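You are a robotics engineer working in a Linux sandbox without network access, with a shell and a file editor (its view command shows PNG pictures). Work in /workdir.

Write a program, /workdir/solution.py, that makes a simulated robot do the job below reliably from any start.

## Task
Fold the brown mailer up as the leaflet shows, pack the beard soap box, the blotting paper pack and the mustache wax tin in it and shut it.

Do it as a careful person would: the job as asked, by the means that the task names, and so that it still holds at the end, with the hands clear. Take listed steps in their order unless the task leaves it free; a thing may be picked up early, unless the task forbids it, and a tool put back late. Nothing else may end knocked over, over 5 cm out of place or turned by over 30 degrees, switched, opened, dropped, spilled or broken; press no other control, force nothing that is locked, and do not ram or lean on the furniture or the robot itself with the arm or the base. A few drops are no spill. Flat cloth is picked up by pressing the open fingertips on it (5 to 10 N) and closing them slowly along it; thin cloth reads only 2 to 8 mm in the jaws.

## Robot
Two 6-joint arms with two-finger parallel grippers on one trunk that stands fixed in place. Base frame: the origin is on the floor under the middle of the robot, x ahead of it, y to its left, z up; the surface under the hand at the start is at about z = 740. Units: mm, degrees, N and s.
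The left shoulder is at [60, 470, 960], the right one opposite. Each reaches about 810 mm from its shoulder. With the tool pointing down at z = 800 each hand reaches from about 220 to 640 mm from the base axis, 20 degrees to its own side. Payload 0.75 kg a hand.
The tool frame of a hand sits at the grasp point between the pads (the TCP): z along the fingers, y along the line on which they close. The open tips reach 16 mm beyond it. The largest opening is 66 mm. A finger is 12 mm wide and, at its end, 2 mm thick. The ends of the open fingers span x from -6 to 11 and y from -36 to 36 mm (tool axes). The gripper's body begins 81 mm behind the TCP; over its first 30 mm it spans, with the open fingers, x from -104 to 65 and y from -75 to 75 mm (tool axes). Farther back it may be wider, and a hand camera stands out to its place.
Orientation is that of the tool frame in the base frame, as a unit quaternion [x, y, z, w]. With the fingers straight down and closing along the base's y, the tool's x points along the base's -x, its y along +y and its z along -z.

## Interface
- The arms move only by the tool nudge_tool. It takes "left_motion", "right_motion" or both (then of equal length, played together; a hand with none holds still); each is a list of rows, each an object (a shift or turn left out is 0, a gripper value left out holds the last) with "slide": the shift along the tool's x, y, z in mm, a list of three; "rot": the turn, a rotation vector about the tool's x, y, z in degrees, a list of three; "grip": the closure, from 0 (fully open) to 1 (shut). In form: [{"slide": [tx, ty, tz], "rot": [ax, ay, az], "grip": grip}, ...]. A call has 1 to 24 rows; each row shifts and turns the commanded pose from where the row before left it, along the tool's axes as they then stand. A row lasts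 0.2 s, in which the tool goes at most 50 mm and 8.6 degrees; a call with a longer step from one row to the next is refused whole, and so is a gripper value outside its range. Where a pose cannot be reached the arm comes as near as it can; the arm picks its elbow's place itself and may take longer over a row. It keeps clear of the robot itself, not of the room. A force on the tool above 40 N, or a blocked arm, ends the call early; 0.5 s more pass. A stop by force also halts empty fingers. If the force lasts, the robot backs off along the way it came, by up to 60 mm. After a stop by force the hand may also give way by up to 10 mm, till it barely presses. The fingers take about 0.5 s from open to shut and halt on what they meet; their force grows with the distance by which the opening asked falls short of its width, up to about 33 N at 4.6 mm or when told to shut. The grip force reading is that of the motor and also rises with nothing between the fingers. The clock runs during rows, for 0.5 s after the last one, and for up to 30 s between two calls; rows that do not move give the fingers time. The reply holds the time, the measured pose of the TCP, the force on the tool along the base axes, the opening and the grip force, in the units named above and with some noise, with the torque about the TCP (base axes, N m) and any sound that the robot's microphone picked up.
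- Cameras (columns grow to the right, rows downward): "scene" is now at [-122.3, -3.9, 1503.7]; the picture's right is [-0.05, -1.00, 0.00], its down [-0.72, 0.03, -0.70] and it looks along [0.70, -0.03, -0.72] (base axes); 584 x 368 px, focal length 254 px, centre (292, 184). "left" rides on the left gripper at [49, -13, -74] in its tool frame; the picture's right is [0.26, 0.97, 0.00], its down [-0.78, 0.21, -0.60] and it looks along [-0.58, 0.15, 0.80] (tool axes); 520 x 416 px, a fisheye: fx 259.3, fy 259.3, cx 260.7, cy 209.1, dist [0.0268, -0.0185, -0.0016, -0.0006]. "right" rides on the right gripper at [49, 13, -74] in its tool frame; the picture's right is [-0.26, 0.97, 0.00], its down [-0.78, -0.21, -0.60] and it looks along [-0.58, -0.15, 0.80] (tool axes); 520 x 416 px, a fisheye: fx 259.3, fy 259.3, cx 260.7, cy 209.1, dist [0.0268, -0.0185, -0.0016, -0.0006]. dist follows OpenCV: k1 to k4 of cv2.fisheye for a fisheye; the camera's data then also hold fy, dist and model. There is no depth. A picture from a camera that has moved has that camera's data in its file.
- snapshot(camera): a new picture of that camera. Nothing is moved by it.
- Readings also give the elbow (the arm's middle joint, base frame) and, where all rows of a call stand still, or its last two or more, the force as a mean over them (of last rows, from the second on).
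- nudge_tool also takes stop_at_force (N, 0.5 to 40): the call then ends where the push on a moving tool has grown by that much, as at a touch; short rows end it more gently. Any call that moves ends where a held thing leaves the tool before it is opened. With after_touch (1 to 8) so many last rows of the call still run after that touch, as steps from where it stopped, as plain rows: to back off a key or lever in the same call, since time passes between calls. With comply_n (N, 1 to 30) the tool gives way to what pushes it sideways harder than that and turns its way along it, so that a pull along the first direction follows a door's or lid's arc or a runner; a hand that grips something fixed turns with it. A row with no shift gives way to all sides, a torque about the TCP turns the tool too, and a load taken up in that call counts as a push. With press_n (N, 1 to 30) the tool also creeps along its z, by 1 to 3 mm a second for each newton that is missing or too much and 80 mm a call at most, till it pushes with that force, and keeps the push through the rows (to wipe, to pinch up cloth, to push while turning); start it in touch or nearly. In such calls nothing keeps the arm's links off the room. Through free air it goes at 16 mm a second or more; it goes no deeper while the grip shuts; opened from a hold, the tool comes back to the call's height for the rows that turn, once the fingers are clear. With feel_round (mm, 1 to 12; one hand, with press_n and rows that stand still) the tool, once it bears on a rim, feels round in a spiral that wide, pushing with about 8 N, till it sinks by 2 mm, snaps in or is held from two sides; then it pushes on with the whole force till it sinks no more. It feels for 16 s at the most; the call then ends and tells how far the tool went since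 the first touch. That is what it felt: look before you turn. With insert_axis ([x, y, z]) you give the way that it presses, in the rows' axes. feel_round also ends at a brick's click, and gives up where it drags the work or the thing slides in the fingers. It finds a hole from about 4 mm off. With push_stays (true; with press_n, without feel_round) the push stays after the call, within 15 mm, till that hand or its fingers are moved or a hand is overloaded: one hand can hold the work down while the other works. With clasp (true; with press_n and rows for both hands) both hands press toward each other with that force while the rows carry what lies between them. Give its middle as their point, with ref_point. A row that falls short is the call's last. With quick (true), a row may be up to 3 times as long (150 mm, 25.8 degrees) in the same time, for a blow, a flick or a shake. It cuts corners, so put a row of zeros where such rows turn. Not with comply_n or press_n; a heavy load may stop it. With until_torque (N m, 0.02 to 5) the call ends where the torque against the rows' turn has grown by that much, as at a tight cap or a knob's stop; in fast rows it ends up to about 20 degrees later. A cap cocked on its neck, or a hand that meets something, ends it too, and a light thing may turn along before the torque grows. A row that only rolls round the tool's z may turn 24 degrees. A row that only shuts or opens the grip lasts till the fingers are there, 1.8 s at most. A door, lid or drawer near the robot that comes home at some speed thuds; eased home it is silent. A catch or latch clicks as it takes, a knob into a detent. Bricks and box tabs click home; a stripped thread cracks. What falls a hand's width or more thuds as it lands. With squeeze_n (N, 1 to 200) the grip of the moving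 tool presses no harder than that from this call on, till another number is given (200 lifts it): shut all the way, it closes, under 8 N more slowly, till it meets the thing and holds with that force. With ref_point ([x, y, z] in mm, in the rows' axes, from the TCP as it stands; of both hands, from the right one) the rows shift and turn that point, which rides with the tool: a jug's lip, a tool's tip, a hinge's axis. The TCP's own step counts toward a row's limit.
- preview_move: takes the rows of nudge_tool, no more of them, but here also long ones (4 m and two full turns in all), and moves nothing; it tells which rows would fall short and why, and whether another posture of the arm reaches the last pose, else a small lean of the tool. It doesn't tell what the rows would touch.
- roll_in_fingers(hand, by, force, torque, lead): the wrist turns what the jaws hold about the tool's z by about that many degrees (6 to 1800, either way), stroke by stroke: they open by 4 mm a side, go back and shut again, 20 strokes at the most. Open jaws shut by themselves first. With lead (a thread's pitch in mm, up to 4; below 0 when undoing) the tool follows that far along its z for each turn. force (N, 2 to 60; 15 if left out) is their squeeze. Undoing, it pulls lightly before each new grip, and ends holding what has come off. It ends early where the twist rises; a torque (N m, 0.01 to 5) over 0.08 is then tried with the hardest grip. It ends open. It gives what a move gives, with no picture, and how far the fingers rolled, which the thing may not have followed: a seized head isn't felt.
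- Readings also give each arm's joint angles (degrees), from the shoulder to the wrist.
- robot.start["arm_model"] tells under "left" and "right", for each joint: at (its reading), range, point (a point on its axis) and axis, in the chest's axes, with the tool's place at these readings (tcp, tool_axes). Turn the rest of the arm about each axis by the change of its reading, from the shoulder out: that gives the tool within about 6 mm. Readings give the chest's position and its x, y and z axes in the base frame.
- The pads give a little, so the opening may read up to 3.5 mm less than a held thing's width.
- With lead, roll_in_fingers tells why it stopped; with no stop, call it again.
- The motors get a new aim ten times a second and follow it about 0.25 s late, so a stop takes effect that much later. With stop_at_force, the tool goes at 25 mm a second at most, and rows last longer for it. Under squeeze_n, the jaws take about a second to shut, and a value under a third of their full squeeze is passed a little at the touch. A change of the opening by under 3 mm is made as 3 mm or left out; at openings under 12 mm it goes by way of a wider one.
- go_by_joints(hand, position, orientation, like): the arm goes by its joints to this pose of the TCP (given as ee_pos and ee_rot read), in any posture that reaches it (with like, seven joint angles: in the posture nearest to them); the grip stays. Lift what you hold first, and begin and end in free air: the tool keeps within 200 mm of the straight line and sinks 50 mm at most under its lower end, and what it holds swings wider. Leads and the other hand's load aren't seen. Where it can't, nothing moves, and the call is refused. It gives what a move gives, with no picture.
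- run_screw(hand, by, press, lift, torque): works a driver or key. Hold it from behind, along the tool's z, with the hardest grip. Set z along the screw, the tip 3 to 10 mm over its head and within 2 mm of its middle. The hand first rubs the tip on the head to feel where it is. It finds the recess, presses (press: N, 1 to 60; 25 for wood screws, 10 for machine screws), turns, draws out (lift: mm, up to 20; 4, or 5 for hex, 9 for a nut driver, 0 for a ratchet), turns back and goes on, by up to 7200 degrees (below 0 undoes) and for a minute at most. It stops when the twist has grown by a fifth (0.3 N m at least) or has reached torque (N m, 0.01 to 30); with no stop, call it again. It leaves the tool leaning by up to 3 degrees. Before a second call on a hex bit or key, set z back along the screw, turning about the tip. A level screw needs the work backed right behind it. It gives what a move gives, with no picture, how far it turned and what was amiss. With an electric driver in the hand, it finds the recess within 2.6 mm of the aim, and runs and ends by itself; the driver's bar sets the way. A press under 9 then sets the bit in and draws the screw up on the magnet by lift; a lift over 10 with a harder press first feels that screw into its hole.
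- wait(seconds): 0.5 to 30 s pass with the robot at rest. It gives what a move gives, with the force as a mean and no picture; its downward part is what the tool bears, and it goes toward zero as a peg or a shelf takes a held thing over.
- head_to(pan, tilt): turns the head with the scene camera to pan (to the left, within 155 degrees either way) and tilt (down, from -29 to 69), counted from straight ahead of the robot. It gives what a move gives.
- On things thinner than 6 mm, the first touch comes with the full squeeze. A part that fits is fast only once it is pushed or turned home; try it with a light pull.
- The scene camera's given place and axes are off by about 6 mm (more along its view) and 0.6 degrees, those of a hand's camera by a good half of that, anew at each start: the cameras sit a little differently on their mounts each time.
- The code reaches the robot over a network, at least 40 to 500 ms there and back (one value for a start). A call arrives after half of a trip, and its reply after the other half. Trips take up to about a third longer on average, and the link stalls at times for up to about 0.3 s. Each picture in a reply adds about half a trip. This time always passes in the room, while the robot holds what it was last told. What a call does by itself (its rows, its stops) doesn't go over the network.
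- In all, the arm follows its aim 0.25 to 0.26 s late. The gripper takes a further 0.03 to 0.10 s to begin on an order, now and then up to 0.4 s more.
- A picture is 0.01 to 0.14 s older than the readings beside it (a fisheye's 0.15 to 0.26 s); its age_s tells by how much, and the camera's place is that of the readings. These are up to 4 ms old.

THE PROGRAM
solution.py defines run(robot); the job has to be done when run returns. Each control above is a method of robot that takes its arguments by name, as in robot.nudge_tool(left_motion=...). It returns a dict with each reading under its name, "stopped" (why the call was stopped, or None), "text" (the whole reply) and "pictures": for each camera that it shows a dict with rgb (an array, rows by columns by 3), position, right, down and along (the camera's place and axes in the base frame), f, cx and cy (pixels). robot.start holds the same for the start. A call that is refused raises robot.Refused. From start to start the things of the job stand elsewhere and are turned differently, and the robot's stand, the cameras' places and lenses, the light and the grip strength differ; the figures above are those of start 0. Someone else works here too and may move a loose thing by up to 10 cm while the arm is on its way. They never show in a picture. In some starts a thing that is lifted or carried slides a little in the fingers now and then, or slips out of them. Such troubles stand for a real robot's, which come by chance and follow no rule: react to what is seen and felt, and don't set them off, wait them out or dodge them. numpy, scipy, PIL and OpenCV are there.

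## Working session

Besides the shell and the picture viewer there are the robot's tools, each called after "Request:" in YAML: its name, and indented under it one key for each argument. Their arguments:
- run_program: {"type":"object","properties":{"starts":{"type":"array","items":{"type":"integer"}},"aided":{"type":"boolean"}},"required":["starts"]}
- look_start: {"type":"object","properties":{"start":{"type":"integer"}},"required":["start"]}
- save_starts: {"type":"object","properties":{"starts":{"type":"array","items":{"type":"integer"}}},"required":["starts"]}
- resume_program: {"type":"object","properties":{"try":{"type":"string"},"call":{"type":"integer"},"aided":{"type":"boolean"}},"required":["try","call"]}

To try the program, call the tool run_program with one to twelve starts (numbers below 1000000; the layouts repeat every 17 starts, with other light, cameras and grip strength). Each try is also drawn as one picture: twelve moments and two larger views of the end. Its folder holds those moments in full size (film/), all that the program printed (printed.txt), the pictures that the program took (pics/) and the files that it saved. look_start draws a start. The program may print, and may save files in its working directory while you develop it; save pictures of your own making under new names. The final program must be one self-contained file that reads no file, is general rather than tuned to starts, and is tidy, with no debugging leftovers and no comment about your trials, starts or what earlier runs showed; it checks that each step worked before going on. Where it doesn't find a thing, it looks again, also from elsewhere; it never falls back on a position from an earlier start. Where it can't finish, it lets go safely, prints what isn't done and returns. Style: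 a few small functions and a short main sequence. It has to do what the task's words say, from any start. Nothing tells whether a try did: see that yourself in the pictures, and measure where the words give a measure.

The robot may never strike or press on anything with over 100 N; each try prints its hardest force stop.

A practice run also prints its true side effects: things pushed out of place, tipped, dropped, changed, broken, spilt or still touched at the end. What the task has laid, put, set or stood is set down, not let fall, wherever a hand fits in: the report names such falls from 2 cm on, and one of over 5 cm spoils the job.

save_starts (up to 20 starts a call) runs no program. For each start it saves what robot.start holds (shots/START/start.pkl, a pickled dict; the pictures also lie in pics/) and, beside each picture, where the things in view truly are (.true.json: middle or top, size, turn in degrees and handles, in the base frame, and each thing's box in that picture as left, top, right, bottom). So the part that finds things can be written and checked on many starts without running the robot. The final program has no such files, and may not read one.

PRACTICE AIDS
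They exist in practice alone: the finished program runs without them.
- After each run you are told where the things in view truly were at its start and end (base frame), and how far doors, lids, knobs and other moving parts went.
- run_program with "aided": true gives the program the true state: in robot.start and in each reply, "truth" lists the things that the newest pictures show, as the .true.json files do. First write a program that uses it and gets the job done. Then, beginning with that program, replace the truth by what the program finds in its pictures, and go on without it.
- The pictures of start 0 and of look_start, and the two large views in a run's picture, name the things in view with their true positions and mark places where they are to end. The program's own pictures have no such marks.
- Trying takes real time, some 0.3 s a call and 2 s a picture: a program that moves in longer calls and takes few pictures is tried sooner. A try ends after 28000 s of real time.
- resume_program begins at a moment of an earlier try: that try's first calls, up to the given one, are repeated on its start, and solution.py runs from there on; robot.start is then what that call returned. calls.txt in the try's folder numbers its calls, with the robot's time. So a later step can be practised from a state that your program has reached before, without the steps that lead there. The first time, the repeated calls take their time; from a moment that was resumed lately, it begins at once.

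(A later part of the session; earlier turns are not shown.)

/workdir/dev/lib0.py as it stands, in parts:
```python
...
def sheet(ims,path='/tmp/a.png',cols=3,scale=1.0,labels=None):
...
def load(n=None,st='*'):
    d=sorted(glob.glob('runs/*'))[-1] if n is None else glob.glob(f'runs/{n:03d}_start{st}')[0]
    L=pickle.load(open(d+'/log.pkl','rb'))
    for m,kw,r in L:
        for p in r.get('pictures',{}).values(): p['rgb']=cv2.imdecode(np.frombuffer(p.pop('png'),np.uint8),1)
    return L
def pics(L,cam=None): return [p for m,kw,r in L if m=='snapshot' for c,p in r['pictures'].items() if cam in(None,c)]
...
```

View /tmp/a.png

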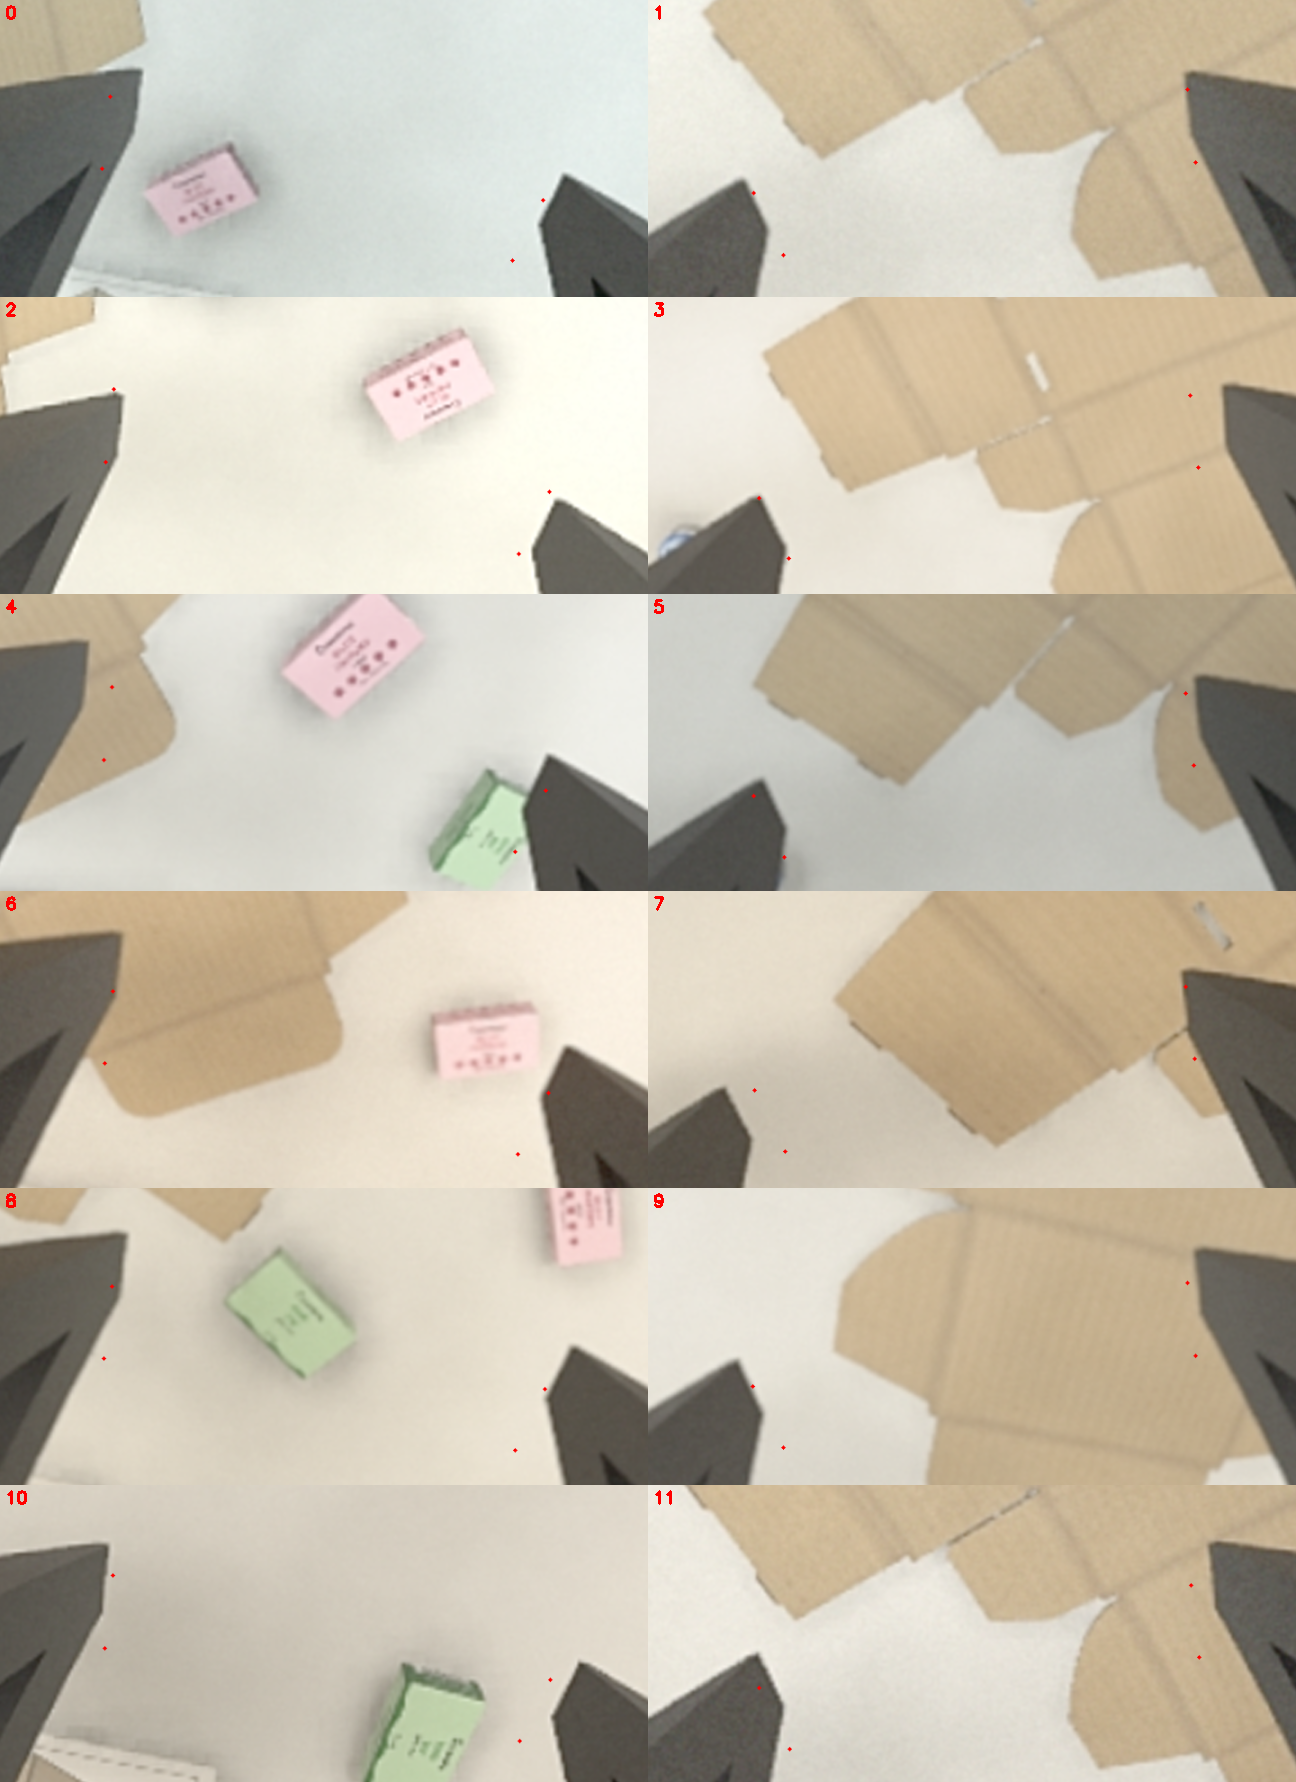

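```bash
cd /workdir; cat > src/00_head.py <<'EOF'
"""Fold a roll-end mailer with two hands, pack three things in it and shut it."""
import cv2
import numpy as np
from scipy.ndimage import map_coordinates
from scipy.spatial.transform import Rotation, Slerp

TABLE = 740.0
SIDE = {"left": 1, "right": -1}
OTHER = {"left": "right", "right": "left"}
UP = np.array([0.0, 0.0, 1.0])


class Unfinished(Exception):
    """A step could not be done."""


# ---------------------------------------------------------------- geometry

def turn(axis, degrees):
    x, y, z = np.asarray(axis, float) / np.linalg.norm(axis)
    k = np.array([[0, -z, y], [z, 0, -x], [-y, x, 0]])
    a = np.radians(degrees)
    return np.eye(3) + np.sin(a) * k + (1 - np.cos(a)) * k @ k


def rx(a):
    return turn((1, 0, 0), a)


def ry(a):
    return turn((0, 1, 0), a)


def rz(a):
    return turn((0, 0, 1), a)


def pose(rot=None, pos=(0, 0, 0)):
    t = np.eye(4)
    t[:3, :3] = np.eye(3) if rot is None else rot
    t[:3, 3] = pos
    return t


def inv(t):
    return pose(t[:3, :3].T, -t[:3, :3].T @ t[:3, 3])


def apply(t, points):
    return np.asarray(points, float) @ t[:3, :3].T + t[:3, 3]


def rotvec(rot):
    return Rotation.from_matrix(rot).as_rotvec(degrees=True)


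def small_pose(x):
    """The pose of a shift x[:3] and a rotation vector x[3:]."""
    return pose(Rotation.from_rotvec(x[3:], degrees=True).as_matrix(), x[:3])


def unit(v):
    v = np.asarray(v, float)
    return v / (np.linalg.norm(v, axis=-1, keepdims=True) + 1e-12)


def wrap(degrees):
    return (degrees + 180) % 360 - 180


EOF
cat > src/10_kin.py <<'EOF'
# ---------------------------------------------------------------- arm kinematics

UPPER_ARM = np.array([59.55, 0.0, 300.0])
FOREARM = 300.0
HAND = 199.8


def shoulder(hand):
    return np.array([60.0, 470.0 * SIDE[hand], 960.0])


def chain(hand, q):
    """A point on each joint's axis, the axes, and the tool's pose."""
    s, p0 = SIDE[hand], shoulder(hand)
    r0 = rz(-s * q[0])
    r1 = r0 @ ry(q[1])
    r2 = r1 @ ry(q[2] - 90)
    r3 = r2 @ rx(-s * q[3])
    r4 = r3 @ ry(q[4])
    r5 = r4 @ rx(-s * q[5])
    p1 = p0 + r1 @ UPPER_ARM
    p2 = p1 + r2[:, 0] * FOREARM
    axes = [-s * UP, r0[:, 1], r1[:, 1], -s * r2[:, 0], r3[:, 1], -s * r4[:, 0]]
    tool = pose(r5 @ ry(90), p2 + r5[:, 0] * HAND)
    return np.array([p0, p0, p1, p2, p2, p2]), np.array(axes), tool


def forward(hand, q):
    return chain(hand, q)[2]


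def inverse(hand, tool):
    """The joint angles for a tool pose, elbow up and wrist bent down."""
    s = SIDE[hand]
    w = tool[:3, 3] - tool[:3, 2] * HAND - shoulder(hand)
    upper, r = np.linalg.norm(UPPER_ARM), np.hypot(w[0], w[1])
    d = min(np.hypot(r, w[2]), upper + FOREARM - 0.01)
    rise = np.arctan2(w[2], r) + np.arccos((upper ** 2 + d * d - FOREARM ** 2) / (2 * upper * d))
    heading = np.degrees(np.arctan2(w[1], w[0]))
    lean = np.degrees(np.arctan2(UPPER_ARM[2], UPPER_ARM[0]) - rise)
    dip = -np.degrees(np.arctan2(w[2] - upper * np.sin(rise), r - upper * np.cos(rise)))
    m = (rz(heading) @ ry(dip)).T @ tool[:3, :3] @ ry(-90)
    roll, bend, twist = np.degrees([np.arctan2(m[1, 0], -m[2, 0]), np.arccos(np.clip(m[0, 0], -1, 1)),
                                    np.arctan2(m[0, 1], m[0, 2])])
    return wrap(np.array([-s * heading, lean, dip - lean + 90, -s * roll, bend, -s * twist]))


def torques(hand, q, point, force):
    """The joint torques (N m) of a force at a point of the hand."""
    points, axes, tool = chain(hand, q)
    return np.cross(axes, apply(tool, point) - points) @ np.asarray(force, float) / 1000


EOF
cat > src/30_model.py <<'EOF'
# ---------------------------------------------------------------- the mailer's shape
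# The mailer's frame lies in the middle of its floor: u (x) toward the lid, v (y) to the left.

CARD = 2.8
FLOOR_U, FLOOR_V, WALL = 56.5, 93.3, 62.9
EAR_V, WING_V, LID = 89.9, 81.9, 109.6


def both_sides(half):
    return half + [(u, -v) for u, v in reversed(half)]


def flat_panels():
    """name: (parent, a point of the hinge, its axis, the outline in the flat blank)."""
    panels = {
        "floor": (None, (0, 0), (0, 1), [(-56.5, 93.3), (56.5, 93.3), (56.5, -93.3), (-56.5, -93.3)]),
        "front": ("floor", (-FLOOR_U, 0), (0, 1),
                  both_sides([(-109.4, 0.1), (-112.3, 7.1), (-119.4, 10), (-119.4, 89.9), (-56.5, 89.9)])),
        "back": ("floor", (FLOOR_U, 0), (0, -1), both_sides([(119.4, 89.9), (56.5, 89.9)])),
        "lid": ("back", (119.4, 0), (0, -1), both_sides([(229, 81.9), (119.4, 81.9)])),
        "tuck": ("lid", (229, 0), (0, -1),
                 both_sides([(286.5, 59), (284.5, 68), (278, 75), (268, 77.3), (229, 77.3)])),
    }
    ear = [(60, 89.9), (60.3, 138.5), (63.5, 142), (102, 142), (116, 117.5), (117.3, 89.9)]
    wing = [(121.5, 81.9), (125.3, 96), (135, 110), (150, 124), (168.5, 135.8), (204.5, 135.8), (224, 81.9)]
    for hand, s in SIDE.items():
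        for name, parent, v, outline in (
                ("outer", "floor", FLOOR_V, [(-58.3, 93.3), (-58.3, 156.2), (58.3, 156.2), (58.3, 93.3)]),
                ("top", hand + " outer", 156.2, [(-54.3, 156.2), (-54.3, 163.1), (54.3, 163.1), (54.3, 156.2)]),
                ("inner", hand + " top", 163.1, [(-54.2, 163.1), (-51.2, 225.3), (51.2, 225.3), (54.2, 163.1)]),
                ("front ear", "front", EAR_V, [(-a, b) for a, b in ear]),
                ("back ear", "back", EAR_V, ear),
                ("wing", "lid", WING_V, wing)):
            panels[f"{hand} {name}"] = (parent, (0, s * v), (s, 0), [(a, s * b) for a, b in outline])
    return panels


PANELS = flat_panels()
NAMES = list(PANELS)
HINGES = NAMES[1:]
SLOTS = [[(a * u, s * v) for u, v in ((18, 84.2), (42.3, 84.2), (42.3, 89), (18, 89))]
         for a in (1, -1) for s in (1, -1)]


def fold(angles):
    """The pose of each panel (flat coordinates to the mailer's frame) at these hinge angles."""
    poses = {"floor": np.eye(4)}
    for name in HINGES:
        parent, point, axis, _ = PANELS[name]
        rot, point = turn((*axis, 0), angles.get(name, 0)), np.array([*point, 0.0])
        poses[name] = poses[parent] @ pose(rot, point - rot @ point)
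    return poses


def panel_map():
    """The flat blank as a picture of panel numbers, a pixel to half a millimetre."""
    image = np.full((1000, 1200), 255, np.uint8)
    for k, outline in [(k, PANELS[n][3]) for k, n in enumerate(NAMES)] + [(255, s) for s in SLOTS]:
        cv2.fillPoly(image, [np.round((np.array(outline) + (300, 250)) * 16).astype(np.int32)], k, shift=3)
    return image


PANEL_MAP = panel_map()


def panel_at(points):
    cols, rows = np.round((points[..., :2] + (300, 250)) * 2).astype(int).T
    return PANEL_MAP[np.clip(rows, 0, 999), np.clip(cols, 0, 1199)].T


def cast(poses, origin, rays):
    """The number of the first panel on each ray (255: none)."""
    first, nearest = np.full(len(rays), 255), np.full(len(rays), np.inf)
    for k, name in enumerate(NAMES):
        back = inv(poses[name])
        o, d = apply(back, origin), rays @ back[:3, :3].T
        t = np.clip((np.sign(o[2]) * CARD / 2 - o[2]) / (d[:, 2] + 1e-12), -1, 2000)
        hit = (t > 0) & (t < nearest) & (panel_at(o + d * t[:, None]) == k)
        first[hit], nearest[hit] = k, t[hit]
    return first


def edge_samples(step=4.0):
    """Points on the cut edges and creases: panel, place, outward direction, and which are creases."""
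    rows = []
    for k, outline in [(k, PANELS[n][3]) for k, n in enumerate(NAMES)] + [(0, s) for s in SLOTS]:
        outline = np.array(outline, float)
        for a, b in zip(outline, np.roll(outline, -1, 0)):
            length = np.linalg.norm(b - a)
            normal = unit([b[1] - a[1], a[0] - b[0]])
            if panel_at((a + b) / 2 + normal * 1.2) == k:
                normal = -normal
            count = int((length - 2) / step)
            for t in (np.arange(count) + 1) / (count + 1):
                point = a + (b - a) * t
                beyond = panel_at(point + normal)
                if beyond == 255 or beyond < k:
                    rows.append((k, *point, *normal, beyond != 255))
    rows = np.array(rows)
    flat = np.zeros((len(rows), 1))
    return rows[:, 0].astype(int), np.hstack([rows[:, 1:3], flat]), np.hstack([rows[:, 3:5], flat]), rows[:, 5] > 0


EDGE_PANEL, EDGE_POINT, EDGE_OUT, EDGE_CREASE = edge_samples()


EOF
cat > src/40_vision.py <<'EOF'
# ---------------------------------------------------------------- pictures

class Picture:
    """A camera picture with its lens model."""

    def __init__(self, data):
        axes = np.array([data["right"], data["down"], data["along"]]).T
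        self.pose = pose(Rotation.from_matrix(axes).as_matrix(), data["position"])
        self.focal = np.array([data["f"], data.get("fy", data["f"])])
        self.centre = np.array([data["cx"], data["cy"]])
        self.dist = data.get("dist") if data.get("model") == "fisheye" else None
        self.rgb = cv2.GaussianBlur(data["rgb"].astype(np.float32), (0, 0), 0.6)
        soft = cv2.GaussianBlur(self.rgb, (0, 0), 0.8) + 4
        self.warmth = np.log(soft[..., 0] / soft[..., 2])
        self.light = soft.max(2)
        self.white = np.percentile(self.light, 90)
        self.dark = self.light < 0.36 * self.white

    def bent(self, angle):
        return angle * np.polyval([*self.dist[::-1], 1], angle * angle)

    def project(self, points):
        """Pixels of points given in the camera's frame."""
        if self.dist is None:
            scale = 1 / np.maximum(points[..., 2], 1e-3)
        else:
            r = np.hypot(points[..., 0], points[..., 1]) + 1e-9
            scale = self.bent(np.minimum(np.arctan2(r, points[..., 2]), 1.5)) / r
        return self.centre + self.focal * points[..., :2] * scale[..., None]

    def rays(self, pixels):
        xy = (np.asarray(pixels, float) - self.centre) / self.focal
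        if self.dist is None:
            return unit(np.concatenate([xy, np.ones_like(xy[..., :1])], -1))
        r = np.linalg.norm(xy, axis=-1, keepdims=True) + 1e-9
        angle = np.minimum(r, 1.4)
        for _ in range(5):
            angle = np.minimum(angle + r - self.bent(angle), 1.5)
        return np.concatenate([xy / r * np.sin(angle), np.cos(angle)], -1)

    def inside(self, pixels, margin=4):
        size = np.array(self.dark.shape[::-1])
        return np.all((pixels > margin) & (pixels < size - 1 - margin), -1)


def sample(image, pixels):
    return map_coordinates(image, [pixels[..., 1], pixels[..., 0]], order=1, mode="nearest", output=np.float32)


def profiles(image, pixels, normals, offsets, spread=1.0):
    """The image along each normal, averaged over three parallel lines."""
    line = pixels[:, None] + normals[:, None] * offsets[None, :, None]
    along = (normals[:, ::-1] * (1, -1))[:, None] * spread
    return sum(sample(image, line + k * along) for k in (-1, 0, 1)) / 3


def best_peak(score, offsets, reach):
    """The offset and height of each row's best local maximum, nearer ones preferred."""
    peak = np.zeros_like(score, bool)
    peak[:, 1:-1] = (score[:, 1:-1] >= score[:, :-2]) & (score[:, 1:-1] > score[:, 2:])
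    peak &= np.abs(offsets) <= reach
    k = np.argmax(np.where(peak, score * (1 - 0.5 * (offsets / reach) ** 2), -1), 1).clip(1, len(offsets) - 2)
    rows = np.arange(len(score))
    a, b, c = score[rows, k - 1], score[rows, k], score[rows, k + 1]
    shift = np.clip(0.5 * (c - a) / np.maximum(2 * b - a - c, 1e-9), -0.5, 0.5)
    return offsets[k] + shift * (offsets[1] - offsets[0]), np.where(peak[rows, k], b, 0)


def visible_edges(picture, camera, angles):
    """The edge samples that the camera (its pose in the mailer's frame) should see."""
    poses = fold(angles)
    to_camera = np.array([inv(camera) @ poses[n] for n in NAMES])[EDGE_PANEL]
    rot, shift = to_camera[:, :3, :3], to_camera[:, :3, 3]

    def pixels(points):
        return picture.project(np.einsum("nij,nj->ni", rot, points) + shift)

    eye = -np.einsum("nji,nj->ni", rot, shift) - EDGE_POINT
    face = np.sign(eye[:, 2:]) * UP * CARD / 2
    cut_seen = (np.sum(eye * EDGE_OUT, 1) > 0) & ~EDGE_CREASE
    points = EDGE_POINT + np.where(cut_seen[:, None], -face, face)
    at = pixels(points)
    tangent = unit(pixels(points + np.cross(UP, EDGE_OUT)) - at)
    normals = tangent[:, ::-1] * (1, -1)
    inner = pixels(EDGE_POINT + face - 2 * EDGE_OUT)
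    normals *= np.sign(np.sum(normals * (at - inner), 1))[:, None]
    own, beyond, farther = (cast(poses, camera[:3, 3], picture.rays(p) @ camera[:3, :3].T)
                            for p in (inner, at + 1.5 * normals, at + 4 * normals))
    slant = np.abs(unit(eye)[:, 2])
    seen = picture.inside(at) & (own == EDGE_PANEL) & (slant > 0.12)
    flat = np.array([abs(angles.get(n, 0)) < 12 and "top" not in n and "inner" not in n for n in NAMES])
    crease = seen & EDGE_CREASE & flat[EDGE_PANEL] & (eye[:, 2] > 0) & (slant > 0.3)
    rim = seen & ~EDGE_CREASE & (beyond == 255) & ((farther == 255) | (EDGE_PANEL == 0))
    keep = crease | rim
    width = np.linalg.norm(pixels(points + 4 * EDGE_OUT) - at, axis=1)
    return dict(panel=EDGE_PANEL[keep], point=points[keep], at=at[keep], normal=normals[keep],
                crease=crease[keep], width=width[keep])


def match_edges(picture, edges, reach):
    """Where the picture shows each edge sample: its offset along the normal, and a weight."""
    at, normals, crease = edges["at"], edges["normal"], edges["crease"]
    offsets = np.arange(-reach - 1, reach + 1.1, 0.5)

    def line(image, shift, spread=1.0):
        return profiles(image, at + normals * np.reshape(shift, (-1, 1)), normals, offsets, spread)

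    blue, green = picture.rgb[..., 2], picture.rgb[..., 1]
    inner, outer = line(picture.warmth, -3.5), line(picture.warmth, 2.0)
    clear = (line(picture.light, -4) > 0.3 * picture.white) & (line(picture.light, 2.5) > 0.36 * picture.white)
    step = (line(blue, 0.75) - line(blue, -0.75)) / picture.white * (inner - outer > 0.12) * clear
    width = np.clip(edges["width"], 2, 12)
    left, middle, right = line(green, -width, 3), (line(green, -width / 4, 3) + line(green, width / 4, 3)) / 2, line(green, width, 3)
    ridge = ((np.minimum(left, right) + (left + right) / 2) / 2 - middle) / (middle + 1)
    ridge *= (middle > 0.33 * picture.white) & (np.abs(left - right) < 0.15 * middle) & (ridge < 0.25)
    found, height = best_peak(np.where(crease[:, None], ridge, step), offsets, reach)
    weight = np.where(crease, (height > 0.03) * np.minimum(1.0, 3 / width), height > 0.04)
    return found, weight


def fit_mailer(picture, predict, mean, cov, reaches=(20, 12, 7, 4, 3)):
    """Fit the unknowns x of predict(x) -> (camera pose, hinge angles) to the mailer's edges.

    Returns x, its covariance, the edge samples and which of them agree."""
    x, prior = np.array(mean, float), np.linalg.inv(cov)
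    for reach in reaches:
        edges = visible_edges(picture, *predict(x))
        found, weight = match_edges(picture, edges, reach)

        def offsets(x):
            camera, angles = predict(x)
            poses = fold(angles)
            t = np.array([inv(camera) @ poses[n] for n in NAMES])[edges["panel"]]
            at = picture.project(np.einsum("nij,nj->ni", t[:, :3, :3], edges["point"]) + t[:, :3, 3])
            return np.sum((at - edges["at"]) * edges["normal"], 1)

        start, dx = offsets(x), np.zeros(len(x))
        slope = np.array([(offsets(x + d) - start) / 0.01 for d in np.eye(len(x)) * 0.01]).T
        for scale in np.geomspace(reach, max(reach / 5, 0.8), 6):
            miss = found - slope @ dx
            w = (weight / (1 + (miss / scale) ** 2)) ** 2 / max(2.0, scale) ** 2
            information = slope.T @ (slope * w[:, None]) + prior
            dx = np.linalg.solve(information, slope.T @ (w * found) - prior @ (x - mean))
        x = x + dx
    edges["miss"] = found - slope @ dx
    edges["agree"] = (weight > 0) & (np.abs(edges["miss"]) < 1.5)
    edges["hidden"] = sample(picture.dark.astype(np.float32), edges["at"] + 2 * edges["normal"]) > 0
    return x, np.linalg.inv(information), edges


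EOF
cat > dev/lib.py <<'EOF'
import glob,pickle,json,sys,os
for _f in sorted(glob.glob('/workdir/src/[0-8]*.py')): exec(compile(open(_f).read(),_f,'exec'))
sys.path.insert(0,'/workdir/dev')
from lib0 import sheet,load,pics
def overlay(p,edges=None,camera=None,angles=None,s=2):
    im=cv2.resize(p['rgb'],None,fx=s,fy=s,interpolation=cv2.INTER_CUBIC)
    if camera is not None:
        P=Picture(p); poses=fold(angles)
        for n in NAMES:
            o=np.array(PANELS[n][3],float); o=np.vstack([np.linspace(a,b,8) for a,b in zip(o,np.roll(o,-1,0))])
            c=apply(inv(camera)@poses[n],np.c_[o,np.zeros(len(o))]); q=(P.project(c)+.5)*s-.5
            if c[:,2].min()>5: cv2.polylines(im,[(q*4).astype(np.int32)],True,(0,120,255),1,cv2.LINE_AA,2)
    if edges is not None:
        for a,g,h in zip(edges['at'],edges['agree'],edges['hidden']):
            cv2.circle(im,tuple((((a+.5)*s-.5)*4).astype(int)),5,(0,255,0) if g else (120,120,120) if h else (255,0,0),-1,cv2.LINE_AA,2)
    return im
TRUE=np.load('/workdir/dev/true_poses.npy')
def mpose(x,y,yaw): return pose(rz(yaw),[x,y,TABLE+CARD/2])
def true_pose(st): x,y,a=TRUE[st%17]; return mpose(x,y,a+90)
def rpose(r,h): return pose(Rotation.from_quat(r[h+'_ee_rot']).as_matrix(),r[h+'_ee_pos'])
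EOF
cat > dev/cal1.py <<'EOF'
exec(open('/workdir/dev/lib.py').read())
import time
out=[];ims=[]
for st in (0,1,15):
    L=load(5,st); M=true_pose(st)
    for i,(m,kw,r) in enumerate(L):
        if m=='note' and kw['tag']=='view':
            h=kw['h']; p=L[i-1][2]['pictures'][h]; P=Picture(p); C0=inv(M)@P.pose; t=time.time()
            x,cov,e=fit_mailer(P,lambda x:(C0@small_pose(x),{}),np.zeros(6),np.diag([8,8,8,3,3,3.])**2,reaches=(28,20,12,7,4,3))
            mv=[k for mm,k,_ in L[:i] if mm=='note' and k['tag']=='move'][-1]
            out.append(dict(st=st,h=h,q=kw['q'],T=kw['T'],q0=mv['q0'],q1=kw['q1'],cam=P.pose,true=M@C0@small_pose(x),cov=cov,n=e['agree'].sum(),frac=e['agree'].sum()/(~e['hidden']).sum(),mad=np.median(np.abs(e['miss'][e['agree']]))))
            if len(out)%22==5: ims.append(overlay(p,e)); print(x,np.sqrt(np.diag(cov)),time.time()-t)
print(np.array([[o['n'],o['frac']*100,o['mad']*100] for o in out]).astype(int).T)
pickle.dump(out,open('dev/cal1.pkl','wb')); sheet(ims[:4],cols=2,scale=0.8)
EOF
python3 dev/cal1.py
```

```text
[-3.15  6.29 -4.01  0.81 -0.31  2.25] [1.17 0.95 0.5  0.23 0.27 0.14] 0.2782270908355713
[ 2.05 -0.22 -2.36  1.85 -0.37  2.81] [1.09 0.7  0.46 0.15 0.21 0.11] 0.3181295394897461
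[-6.72  2.63  1.88  1.18  3.    1.17] [0.68 0.71 0.3  0.16 0.14 0.09] 0.2763397693634033
[-0.92  3.2  11.23  0.31 -3.01  0.1 ] [0.84 0.79 0.55 0.2  0.15 0.1 ] 0.22078824043273926
[ 3.13 -1.58  3.82 -1.75  0.19  3.41] [0.95 0.83 0.54 0.17 0.23 0.08] 0.3108959197998047
[-0.16  0.97 -3.02  0.67 -0.64  0.93] [1.18 1.12 0.54 0.2  0.28 0.15] 0.260037899017334
[[451 360 354 463 257 532 467 119 273 264 213 379 368 404 535 270 423 482 362 457 354 235 288 228 463 401 378 419 361 335 292 287 290 339 389 412 499 294 336 426 310
  395 505 390 318 438 342 414 426 349 492 340 498 325 420 442 367 413 446 502 268 392 444 270 475 286 305 135 470 274 383 470 295 514 473 549 450 492 372 493 373 502
  187 389 509 412 365 383 307 351 495 514 445 489 484 319 482 214 361 299 316 403 496 471 520 416 361 412 443 348 309 327 402 410 330 346 371 454 406 503 399 506 431
  454 449 358 353 459 318 167 292 429]
 [ 90  82  91  93  86  88  90  92  88  84  86  87  95  86  95  82  87  88  88  92  93  98  86  88  87  93  86  73  90  87  93  88  87  86  88  88  91  74  94  87  90
   88  89  87  82  87  83  91  88  84  90  87  91  90  95  86  94  85  87  88  77  82  86  83  89  91  89  78  92  79  91  88  87  94  90  90  83  89  90  84  87  89
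   90  92  90  95  91  90  86  95  89  86  83  91  86  82  87  79  90  87  89  86  87  91  92  86  82  88  86  83  88  84  84  87  77  83  89  85  90  87  95  91  90
   93  84  90  93  87  86  92  93  85]
 [ 18  28  28  26  27  22  24  14  27  28  39  25  22  30  35  28  25  22  25  28  25  19  26  29  26  20  25  25  20  27  20  28  28  34  26  28  21  29  20  24  18
   14  23  20  25  21  27  25  35  15  21  22  24  23  35  26  28  24  22  25  26  16  16  28  28  28  25  23  21  13  16  27  18  23  14  17  23  28  33  18  23  17
   20  30  25  23  28  15  22  18  19  23  32  23  19  28  22  27  25  18  26  32  21  19  29  22  34  19  33  20  23  32  20  27  32  29  20  22  20  28  18  31  20
   25  25  23  17  22  21  18  18  26]]
```

```bash
cd /workdir; cat > dev/cal2.py <<'EOF'
exec(open('/workdir/dev/lib.py').read())
from scipy.optimize import least_squares
D=pickle.load(open('dev/cal1.pkl','rb'))
X={}
for h in SIDE:
    Xs=np.array([inv(o['T'])@o['cam'] for o in D if o['h']==h]); X[h]=pose(Rotation.from_matrix(Xs[:,:3,:3]).mean().as_matrix(),Xs[:,:3,3].mean(0))
    print(h,X[h][:3,3],Xs[:,:3,3].std(0),np.round(X[h][:3,:3].T,4).tolist())
    for st in (0,1,15): print('  ',np.mean([ (inv(o['T'])@o['cam'])[:3,3] for o in D if o['h']==h and o['st']==st],0))
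def feats(h,q):
    pts,ax,T=chain(h,q); g=np.array([0,0,-1.]); F=[]
    for p,n in ((pts[2],2),(pts[3],3),(T[:3,3],6),(apply(T,[-100,0,0]),6)):
        t=np.cross(ax,p-pts)@g/1000; t[n:]=0; F.append(t)
    return np.array(F).T
# servo lag
for j in range(6):
    A=[];b=[]
    for o in D:
        if abs(o['q1'][j]-o['q0'][j])<4: continue
        A.append(np.r_[feats(o['h'],o['q'])[j],-np.sign(o['q1'][j]-o['q0'][j])]); b.append(o['q'][j]-o['q1'][j])
    A=np.array(A);b=np.array(b); c=np.linalg.lstsq(A,b,rcond=1e-6)[0]; print(j,c.round(3),np.std(A@c-b).round(3))
for key in [(st,h) for st in (0,1,15) for h in SIDE]:
    O=[o for o in D if (o['st'],o['h'])==key]; h=key[1]; row=[]
    for j in range(6):
        b=np.array([o['q'][j]-o['q1'][j] for o in O]); s=np.array([-np.sign(o['q1'][j]-o['q0'][j]) for o in O]); g=np.array([feats(h,o['q'])[j]@[1,1,1,.5] for o in O])
        row.append(np.linalg.lstsq(np.c_[s,g],b,rcond=1e-6)[0][0])
    print(key,np.array(row))
def diff(A,B): d=inv(A)@B; return np.r_[d[:3,3],rotvec(d[:3,:3])]
for key in [(st,h) for st in (0,1,15) for h in SIDE]:
    O=[o for o in D if (o['st'],o['h'])==key]; h=key[1]
    for o in O: o['qr']=inverse(h,o['cam']@inv(X[h])); o['W']=np.linalg.inv(np.linalg.cholesky(o['cov'])); o['g']=feats(h,o['qr'])@[1,1,1,.5]
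    for mode in (0,1):
        def res(x):
            r=[o['W']@diff(o['true'],forward(h,o['qr']+x[:6]+(x[12:18]*o['g'] if mode else 0))@X[h]@small_pose(x[6:12])) for o in O]
            return np.r_[np.ravel(r),x[6:12]/[3,3,3,.4,.4,.4]*.3,x[12:]*0.01]
        s=least_squares(res,np.zeros(18)); print(key,mode,s.x,np.std(s.fun).round(2))
    x=s.x; E=np.array([wrap(inverse(h,o['true']@inv(X[h]@small_pose(x[6:12])))-o['qr']-x[:6]-x[12:]*o['g']) for o in O]); print('   resid',E.std(0))
    if key==(0,'right'):
        for o,e in zip(O,E): print(e+x[12:]*o['g'],o['g'],np.sign(o['q1']-o['q0']).astype(int))
EOF
python3 dev/cal2.py
```

```text
left [ 48.43 -12.9  -73.54] [0.42 0.5  0.27] [[0.2558, 0.9667, 0.0001], [-0.7756, 0.2053, -0.5969], [-0.5771, 0.1526, 0.8023]]
   [ 48.52 -12.56 -73.75]
   [ 48.34 -13.12 -73.41]
   [ 48.44 -13.03 -73.48]
right [ 48.67  13.03 -73.96] [0.56 0.73 0.32] [[-0.2562, 0.9666, 0.0001], [-0.7756, -0.2056, -0.5969], [-0.5769, -0.153, 0.8023]]
   [ 48.27  12.97 -73.84]
   [ 48.82  12.99 -74.02]
   [ 48.92  13.11 -74.01]
0 [0.   0.   0.   0.   0.11] 0.119
1 [-0.28  2.33  0.34 -0.17  0.83] 0.225
2 [ 0.   -0.34  1.39  0.25  0.37] 0.399
3 [0.   0.   1.52 1.38 0.12] 0.214
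4 [ 0.    0.   -1.45  0.82  0.18] 0.276
5 [0.   0.   0.   1.04 0.22] 0.292
(0, 'left') [0.1  0.71 0.37 0.11 0.18 0.13]
(0, 'right') [0.09 0.81 0.34 0.12 0.11 0.23]
(1, 'left') [0.09 0.74 0.38 0.1  0.15 0.24]
(1, 'right') [0.17 0.75 0.23 0.08 0.04 0.22]
(15, 'left') [0.16 0.81 0.34 0.15 0.16 0.25]
(15, 'right') [0.07 0.95 0.54 0.12 0.28 0.15]
(0, 'left') 0 [-0.52 -0.01 -0.13  0.69  0.66 -2.74 -4.02  3.3  -3.97  0.43  0.22  0.24  0.    0.    0.    0.    0.    0.  ] 1.35
(0, 'left') 1 [-0.53  0.49 -0.51  0.7   0.68 -2.75 -3.81  3.79 -4.87  0.44  0.21  0.23 -0.   -0.2   0.34 -1.1  -0.74 -3.07] 1.2
   resid [0.14 0.24 0.46 0.52 0.43 0.56]
(0, 'right') 0 [-0.87 -0.89  1.35  3.08 -1.53  0.52  1.02 -1.77  0.08 -0.62 -0.16 -0.14  0.    0.    0.    0.    0.    0.  ] 2.29
(0, 'right') 1 [-0.92 -2.27  2.12  3.21 -1.65  0.4   1.21 -2.39  1.01 -0.66 -0.14 -0.13  0.    0.69 -0.6   1.2   0.22 -1.72] 1.78
   resid [0.24 0.45 0.84 0.66 0.53 0.85]
[ 0.63  1.07 -0.71 -1.23  0.43  1.35] [0.   1.31 0.72 0.07 0.06 0.02] [ 1  1 -1 -1 -1  1]
[ 0.08  1.11 -0.47 -0.   -0.21  0.14] [ 0.    1.3   0.66 -0.06 -0.02 -0.01] [-1  1 -1  1  1  1]
[-0.14  0.95  0.13 -0.04 -0.2  -0.69] [ 0.    1.72  0.73 -0.21 -0.04  0.04] [-1  1 -1  1  1 -1]
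[ 0.14  0.89 -0.15 -0.57 -0.18  0.46] [ 0.    1.69  0.89 -0.05  0.21 -0.01] [ 1 -1  1 -1 -1 -1]
[ 0.25  1.42 -0.99 -0.24  0.46  0.58] [ 0.    1.6   0.76  0.07  0.03 -0.  ] [ 1  1 -1 -1  1  1]
[-0.05 -0.61  3.1  -0.72 -1.48 -1.66] [ 0.    1.71  0.67 -0.23 -0.07  0.03] [-1  1 -1  1  1 -1]
[ 0.04  1.04 -0.44 -0.08 -0.12  0.16] [ 0.    1.47  0.75 -0.01  0.11  0.02] [ 1 -1  1 -1 -1  1]
[ 0.18  0.77  0.35 -0.26 -0.67  0.5 ] [0.   1.63 0.74 0.08 0.02 0.01] [ 1  1 -1 -1  1  1]
[ 0.02  0.74  0.35  0.38 -0.48 -0.7 ] [ 0.    1.78  0.88 -0.09  0.14  0.01] [-1 -1  1  1 -1 -1]
[ 0.01  0.78  0.4  -0.04 -0.47  0.19] [ 0.    1.72  0.73  0.01 -0.02 -0.  ] [-1  1 -1 -1  1  1]
[ 0.22  0.84 -0.   -0.38 -0.28  0.46] [0.   1.59 0.73 0.07 0.02 0.01] [ 1 -1  1 -1 -1  1]
[ 0.    0.56  0.58  0.32 -0.9  -0.72] [ 0.    1.44  0.67 -0.13 -0.05 -0.02] [-1 -1  1  1 -1  1]
[ 0.13  0.75  0.46 -0.15 -0.78  0.25] [0.   1.64 0.75 0.02 0.02 0.  ] [ 1  1 -1 -1  1 -1]
[ 0.19  1.14 -0.38 -0.28  0.01  0.47] [0.   1.72 0.78 0.   0.04 0.  ] [-1  1 -1  1  1 -1]
[ 0.61  1.33 -0.87 -0.83  0.29  1.13] [ 0.    1.52  0.77 -0.    0.07 -0.01] [ 1 -1  1 -1 -1 -1]
[ 0.08  1.15 -0.45 -0.25 -0.21 -0.14] [ 0.    1.57  0.69 -0.2  -0.06  0.03] [-1  1 -1  1  1 -1]
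[ 0.14  0.66  0.33 -0.25 -0.49 -0.  ] [ 0.    1.77  0.88 -0.12  0.13  0.  ] [ 1  1 -1 -1 -1  1]
[ 0.21  1.03 -0.22 -0.37 -0.25  0.31] [ 0.    1.72  0.75 -0.1   0.01  0.02] [-1  1 -1 -1  1  1]
[ 0.15  1.14 -0.27 -1.26  0.04  1.35] [0.   1.55 0.75 0.11 0.02 0.02] [ 1 -1  1 -1 -1  1]
[ 0.72  1.5  -1.17  0.12  1.21  0.39] [ 0.    1.37  0.73  0.15 -0.05 -0.01] [ 1 -1  1 -1  1 -1]
[-0.27  0.83  0.55  1.89 -0.2  -2.38] [ 0.    1.71  0.87 -0.09  0.09  0.03] [-1  1 -1  1 -1 -1]
[-0.16  0.97  0.    0.04 -0.27 -0.25] [ 0.    1.65  0.71 -0.11 -0.03  0.01] [-1  1 -1 -1  1  1]
(1, 'left') 0 [ 1.54  0.01 -0.05 -3.26 -1.07  3.75 -0.93 -3.03 -1.26  0.24 -0.03 -0.    0.    0.    0.    0.    0.    0.  ] 1.51
(1, 'left') 1 [ 1.56 -0.33  0.05 -3.27 -1.13  3.78 -0.99 -3.53 -0.23  0.23 -0.03 -0.    0.    0.08  0.1   0.75  0.82 -0.02] 1.43
   resid [0.11 0.3  0.6  0.36 0.39 0.53]
(1, 'right') 0 [-1.13 -0.24  0.08  2.38  0.88 -0.54 -3.09 -2.21  4.1  -0.01  0.05  0.1   0.    0.    0.    0.    0.    0.  ] 1.66
(1, 'right') 1 [-1.12 -0.03  0.31  2.38  0.89 -0.52 -3.13 -1.74  3.24 -0.    0.02  0.08 -0.   -0.02 -0.51 -1.03  0.29 -0.61] 1.56
   resid [0.18 0.17 0.36 0.46 0.45 0.44]
(15, 'left') 0 [ 0.83  0.24 -0.57 -2.19  0.86 -1.27 -0.63  2.57 -0.33  0.01  0.19  0.16  0.    0.    0.    0.    0.    0.  ] 1.08
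(15, 'left') 1 [ 0.79  0.76 -0.67 -2.14  0.98 -1.35 -0.53  2.73 -1.18 -0.06  0.18  0.15 -0.   -0.21 -0.16 -0.37 -0.42  1.26] 0.83
   resid [0.1  0.09 0.17 0.28 0.18 0.31]
(15, 'right') 0 [-0.36 -0.15  0.18  1.12 -0.4   0.32 -2.42 -0.52 -0.38 -0.57  0.1   0.12  0.    0.    0.    0.    0.    0.  ] 0.88
(15, 'right') 1 [-0.36 -0.44  0.39  1.11 -0.43  0.33 -2.31 -0.44 -0.43 -0.54  0.08  0.1   0.    0.17 -0.19 -0.25 -0.3  -0.14] 0.8
   resid [0.07 0.31 0.54 0.28 0.31 0.34]
```

```bash
cd /workdir; cat > dev/cal3.py <<'EOF'
exec(open('/workdir/dev/cal2.py').read().split('# servo lag')[0].replace("print(","(")) 
def diff(A,B): d=inv(A)@B; return np.r_[d[:3,3],rotvec(d[:3,:3])]
for key in [(st,h) for st in (0,1,15) for h in SIDE]:
    O=[o for o in D if (o['st'],o['h'])==key]; h=key[1]
    for o in O: o['qr']=inverse(h,o['cam']@inv(X[h])); o['W']=np.linalg.inv(np.linalg.cholesky(o['cov'])); o['g']=feats(h,o['qr'])@[1,1,1,.5]
    qm=np.mean([o['qr'] for o in O],0)
    for mode,f in (('none',lambda o:0),('dir',lambda o:np.sign(o['q1']-o['q0'])),('sgn g',lambda o:np.tanh(o['g']*50)*[0,0,0,1,1,1]),('lag',lambda o:o['q']-o['q1']),('lin',lambda o:np.sin(np.radians(o['qr']-qm))),('base',lambda o:0)):
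        def tru(x,o): return (small_pose(x[12:]) if mode=='base' else np.eye(4))@forward(h,o['qr']+x[:6]+x[12:18]*f(o))@X[h]@small_pose(x[6:12])
        def res(x):
            r=[o['W']@diff(o['true'],tru(x,o)) for o in O]
            return np.r_[np.ravel(r),x[6:12]/[3,3,3,.4,.4,.4]*.3,x[12:]*0.1]
        s=least_squares(res,np.zeros(18),loss='soft_l1')
        E=np.array([apply(o['true'],apply(inv(X[h]),[0,0,16]))-apply(tru(s.x,o),apply(inv(X[h]),[0,0,16])) for o in O])
        print(key,mode,s.x[12:],'chi',np.std(s.fun).round(2),'tip',E.std(0))
EOF
python3 dev/cal3.py
```

```text
(0, 'left') none [0. 0. 0. 0. 0. 0.] chi 1.36 tip [0.53 0.76 0.41]
(0, 'left') dir [ 0.    0.    0.01  0.02 -0.01  0.  ] chi 1.35 tip [0.53 0.77 0.4 ]
(0, 'left') sgn g [-0.    0.    0.   -0.04 -0.01 -0.1 ] chi 1.29 tip [0.53 0.71 0.41]
(0, 'left') lag [ 0.07  0.01 -0.02 -0.11  0.07 -0.06] chi 1.33 tip [0.52 0.78 0.4 ]
(0, 'left') lin [ 0.01 -0.05  0.14  0.17  0.14 -0.05] chi 1.26 tip [0.56 0.79 0.37]
(0, 'left') base [ 0.14  0.52  1.57 -0.05 -0.   -0.54] chi 0.68 tip [0.35 0.61 0.31]
(0, 'right') none [0. 0. 0. 0. 0. 0.] chi 2.32 tip [0.78 1.05 0.63]
(0, 'right') dir [ 0.    0.05  0.03 -0.03  0.06  0.08] chi 1.96 tip [0.77 1.02 0.53]
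(0, 'right') sgn g [ 0.   -0.   -0.    0.14  0.03  0.01] chi 2.16 tip [0.79 1.14 0.67]
(0, 'right') lag [ 0.04 -0.06 -0.04  0.17 -0.03 -0.22] chi 2.01 tip [0.78 1.06 0.58]
(0, 'right') lin [ 0.29  0.22 -0.22 -0.13 -0.07  0.18] chi 1.36 tip [0.68 1.05 0.42]
(0, 'right') base [-0.02  0.29  1.54  0.15 -0.48  0.2 ] chi 0.7 tip [0.36 0.74 0.35]
(1, 'left') none [0. 0. 0. 0. 0. 0.] chi 1.54 tip [0.31 0.87 0.43]
(1, 'left') dir [ 0.02  0.01 -0.    0.03 -0.    0.05] chi 1.48 tip [0.39 0.83 0.45]
(1, 'left') sgn g [-0.    0.    0.    0.05  0.04 -0.01] chi 1.48 tip [0.27 0.9  0.41]
(1, 'left') lag [-0.1  -0.01 -0.01 -0.14 -0.04 -0.16] chi 1.51 tip [0.37 0.85 0.45]
(1, 'left') lin [ 0.09 -0.07 -0.15 -0.1  -0.24  0.06] chi 1.41 tip [0.27 0.88 0.45]
(1, 'left') base [-0.31 -2.   -1.54  0.02  0.04  0.64] chi 0.63 tip [0.26 0.63 0.35]
(1, 'right') none [0. 0. 0. 0. 0. 0.] chi 1.69 tip [0.53 0.48 0.53]
(1, 'right') dir [-0.01 -0.01 -0.01  0.02 -0.01 -0.04] chi 1.64 tip [0.52 0.47 0.53]
(1, 'right') sgn g [-0.   -0.   -0.   -0.05 -0.01  0.01] chi 1.66 tip [0.54 0.48 0.55]
(1, 'right') lag [0.09 0.01 0.02 0.01 0.01 0.13] chi 1.66 tip [0.57 0.47 0.52]
(1, 'right') lin [ 0.03  0.3   0.36  0.14  0.24 -0.06] chi 1.53 tip [0.64 0.42 0.53]
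(1, 'right') base [-0.06  0.8   2.98  0.16  0.18  0.28] chi 0.66 tip [0.42 0.41 0.41]
(15, 'left') none [0. 0. 0. 0. 0. 0.] chi 1.09 tip [0.44 0.34 0.36]
(15, 'left') dir [-0.01  0.01  0.04 -0.01  0.02 -0.04] chi 0.97 tip [0.4  0.34 0.36]
(15, 'left') sgn g [ 0.   -0.   -0.   -0.03 -0.03  0.08] chi 1.04 tip [0.42 0.29 0.36]
(15, 'left') lag [-0.03 -0.03 -0.15 -0.01 -0.05  0.02] chi 0.89 tip [0.37 0.37 0.33]
(15, 'left') lin [-0.04  0.08  0.22 -0.03  0.13 -0.04] chi 0.77 tip [0.34 0.35 0.32]
(15, 'left') base [-0.02  0.5  -0.13  0.14  0.41  0.67] chi 0.56 tip [0.23 0.37 0.27]
(15, 'right') none [0. 0. 0. 0. 0. 0.] chi 0.89 tip [0.26 0.51 0.38]
(15, 'right') dir [-0.   -0.02 -0.03  0.    0.01 -0.01] chi 0.85 tip [0.28 0.48 0.38]
(15, 'right') sgn g [-0.   -0.   -0.    0.   -0.02 -0.03] chi 0.87 tip [0.26 0.51 0.39]
(15, 'right') lag [0.01 0.03 0.07 0.03 0.04 0.03] chi 0.83 tip [0.28 0.5  0.41]
(15, 'right') lin [-0.05 -0.03 -0.14  0.05 -0.01  0.01] chi 0.75 tip [0.29 0.46 0.45]
(15, 'right') base [-0.34  2.76  2.77  0.25 -0.1   0.11] chi 0.65 tip [0.24 0.44 0.38]
```

```bash
cd /workdir; cat > dev/cal4.py <<'EOF'
exec(open('/workdir/dev/cal2.py').read().split('# servo lag')[0].replace("print(","(")) 
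def diff(A,B): d=inv(A)@B; return np.r_[d[:3,3],rotvec(d[:3,:3])]
CAL={}
def tru(h,x,cam): 
    B=pose(None,shoulder(h)); return B@small_pose(x[12:])@inv(B)@forward(h,inverse(h,cam@inv(X[h]))+x[:6])
for key in [(st,h) for st in (0,1,15) for h in SIDE]:
    O=[o for o in D if (o['st'],o['h'])==key]; h=key[1]
    for o in O: o['W']=np.linalg.inv(np.linalg.cholesky(o['cov']))
    def res(x): return np.r_[np.ravel([o['W']@diff(o['true'],tru(h,x,o['cam'])@X[h]@small_pose(x[6:12])) for o in O]),x[6:]/[3,3,3,.4,.4,.4,2,2,2,.5,.5,.5]*.5]
    s=least_squares(res,np.zeros(18),loss='soft_l1'); CAL[key]=s.x; print(key,s.x,np.std(s.fun).round(2))
pickle.dump((X,CAL),open('dev/cal4.pkl','wb'))
st=15; L=load(5,st); P=pics(L)[-12:]; ims=[]
for k,plane in ((4,'x'),(5,'y'),(1,'y')):
    pr,pl=P[2*k],P[2*k+1]; xr=CAL[st,'right']
    C=tru('right',xr,Picture(pr).pose)@X['right']@small_pose(xr[6:12]); T=tru('left',CAL[st,'left'],Picture(pl).pose)
    a,z=np.meshgrid(np.arange(-130,100,1/3.),np.arange(-230,30,1/3.)); 
    Q=np.stack([a,0*a,z],-1) if plane=='x' else np.stack([0*a,a,z],-1)
    print(apply(inv(T),C[:3,3]))
    px=Picture(pr).project(apply(inv(C)@T,Q)).astype(np.float32); im=cv2.remap((255*(pr['rgb']/255.)**.55).astype(np.uint8),px[...,0],px[...,1],cv2.INTER_CUBIC)
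    for aa in range(-120,100,10):
        for zz in range(-220,30,10): cv2.circle(im,((aa+130)*3,(zz+230)*3),2 if aa%50==0 and zz%50==0 else 1,(255,0,0) if aa==0 or zz==0 else (255,255,0),-1)
    ims.append(im)
sheet(ims,cols=3,scale=0.95)
EOF
python3 dev/cal4.py
```

```text
(0, 'left') [-0.18 -0.11  0.27  0.79  0.52 -2.54 -3.58  2.65 -3.67  0.37  0.18  0.2   4.43  0.76  1.17 -0.05 -0.   -0.  ] 0.69
(0, 'right') [-1.15  0.33  0.21  3.23 -1.47  0.35  1.73 -0.23 -0.01 -0.42 -0.24 -0.21 -6.32 -1.98  0.79  0.14 -0.47  0.  ] 0.71
(1, 'left') [ 1.12  0.08 -0.38 -3.41 -0.96  3.48 -0.84 -2.01 -1.64  0.35 -0.04 -0.01 -4.94 -1.63 -1.42  0.01  0.03  0.  ] 0.64
(1, 'right') [-0.73 -0.29  0.43  2.36  0.74 -0.22 -2.68 -2.81  4.28 -0.1  -0.02  0.03  5.21 -1.62  1.42  0.17  0.18 -0.  ] 0.68
(15, 'left') [ 0.77 -0.23 -0.32 -2.23  0.87 -1.34 -0.63  2.13 -0.33 -0.08  0.2   0.16  1.39 -1.08  0.55  0.13  0.41  0.  ] 0.56
(15, 'right') [-0.38  0.32 -0.06  1.08 -0.49  0.31 -2.24 -0.65 -0.09 -0.55  0.07  0.1  -1.08 -1.3   0.81  0.25 -0.1  -0.  ] 0.65
[  -3.43 -250.52  -81.54]
[250.01  -3.06 -80.56]
[250.61  -4.12 -80.95]
```

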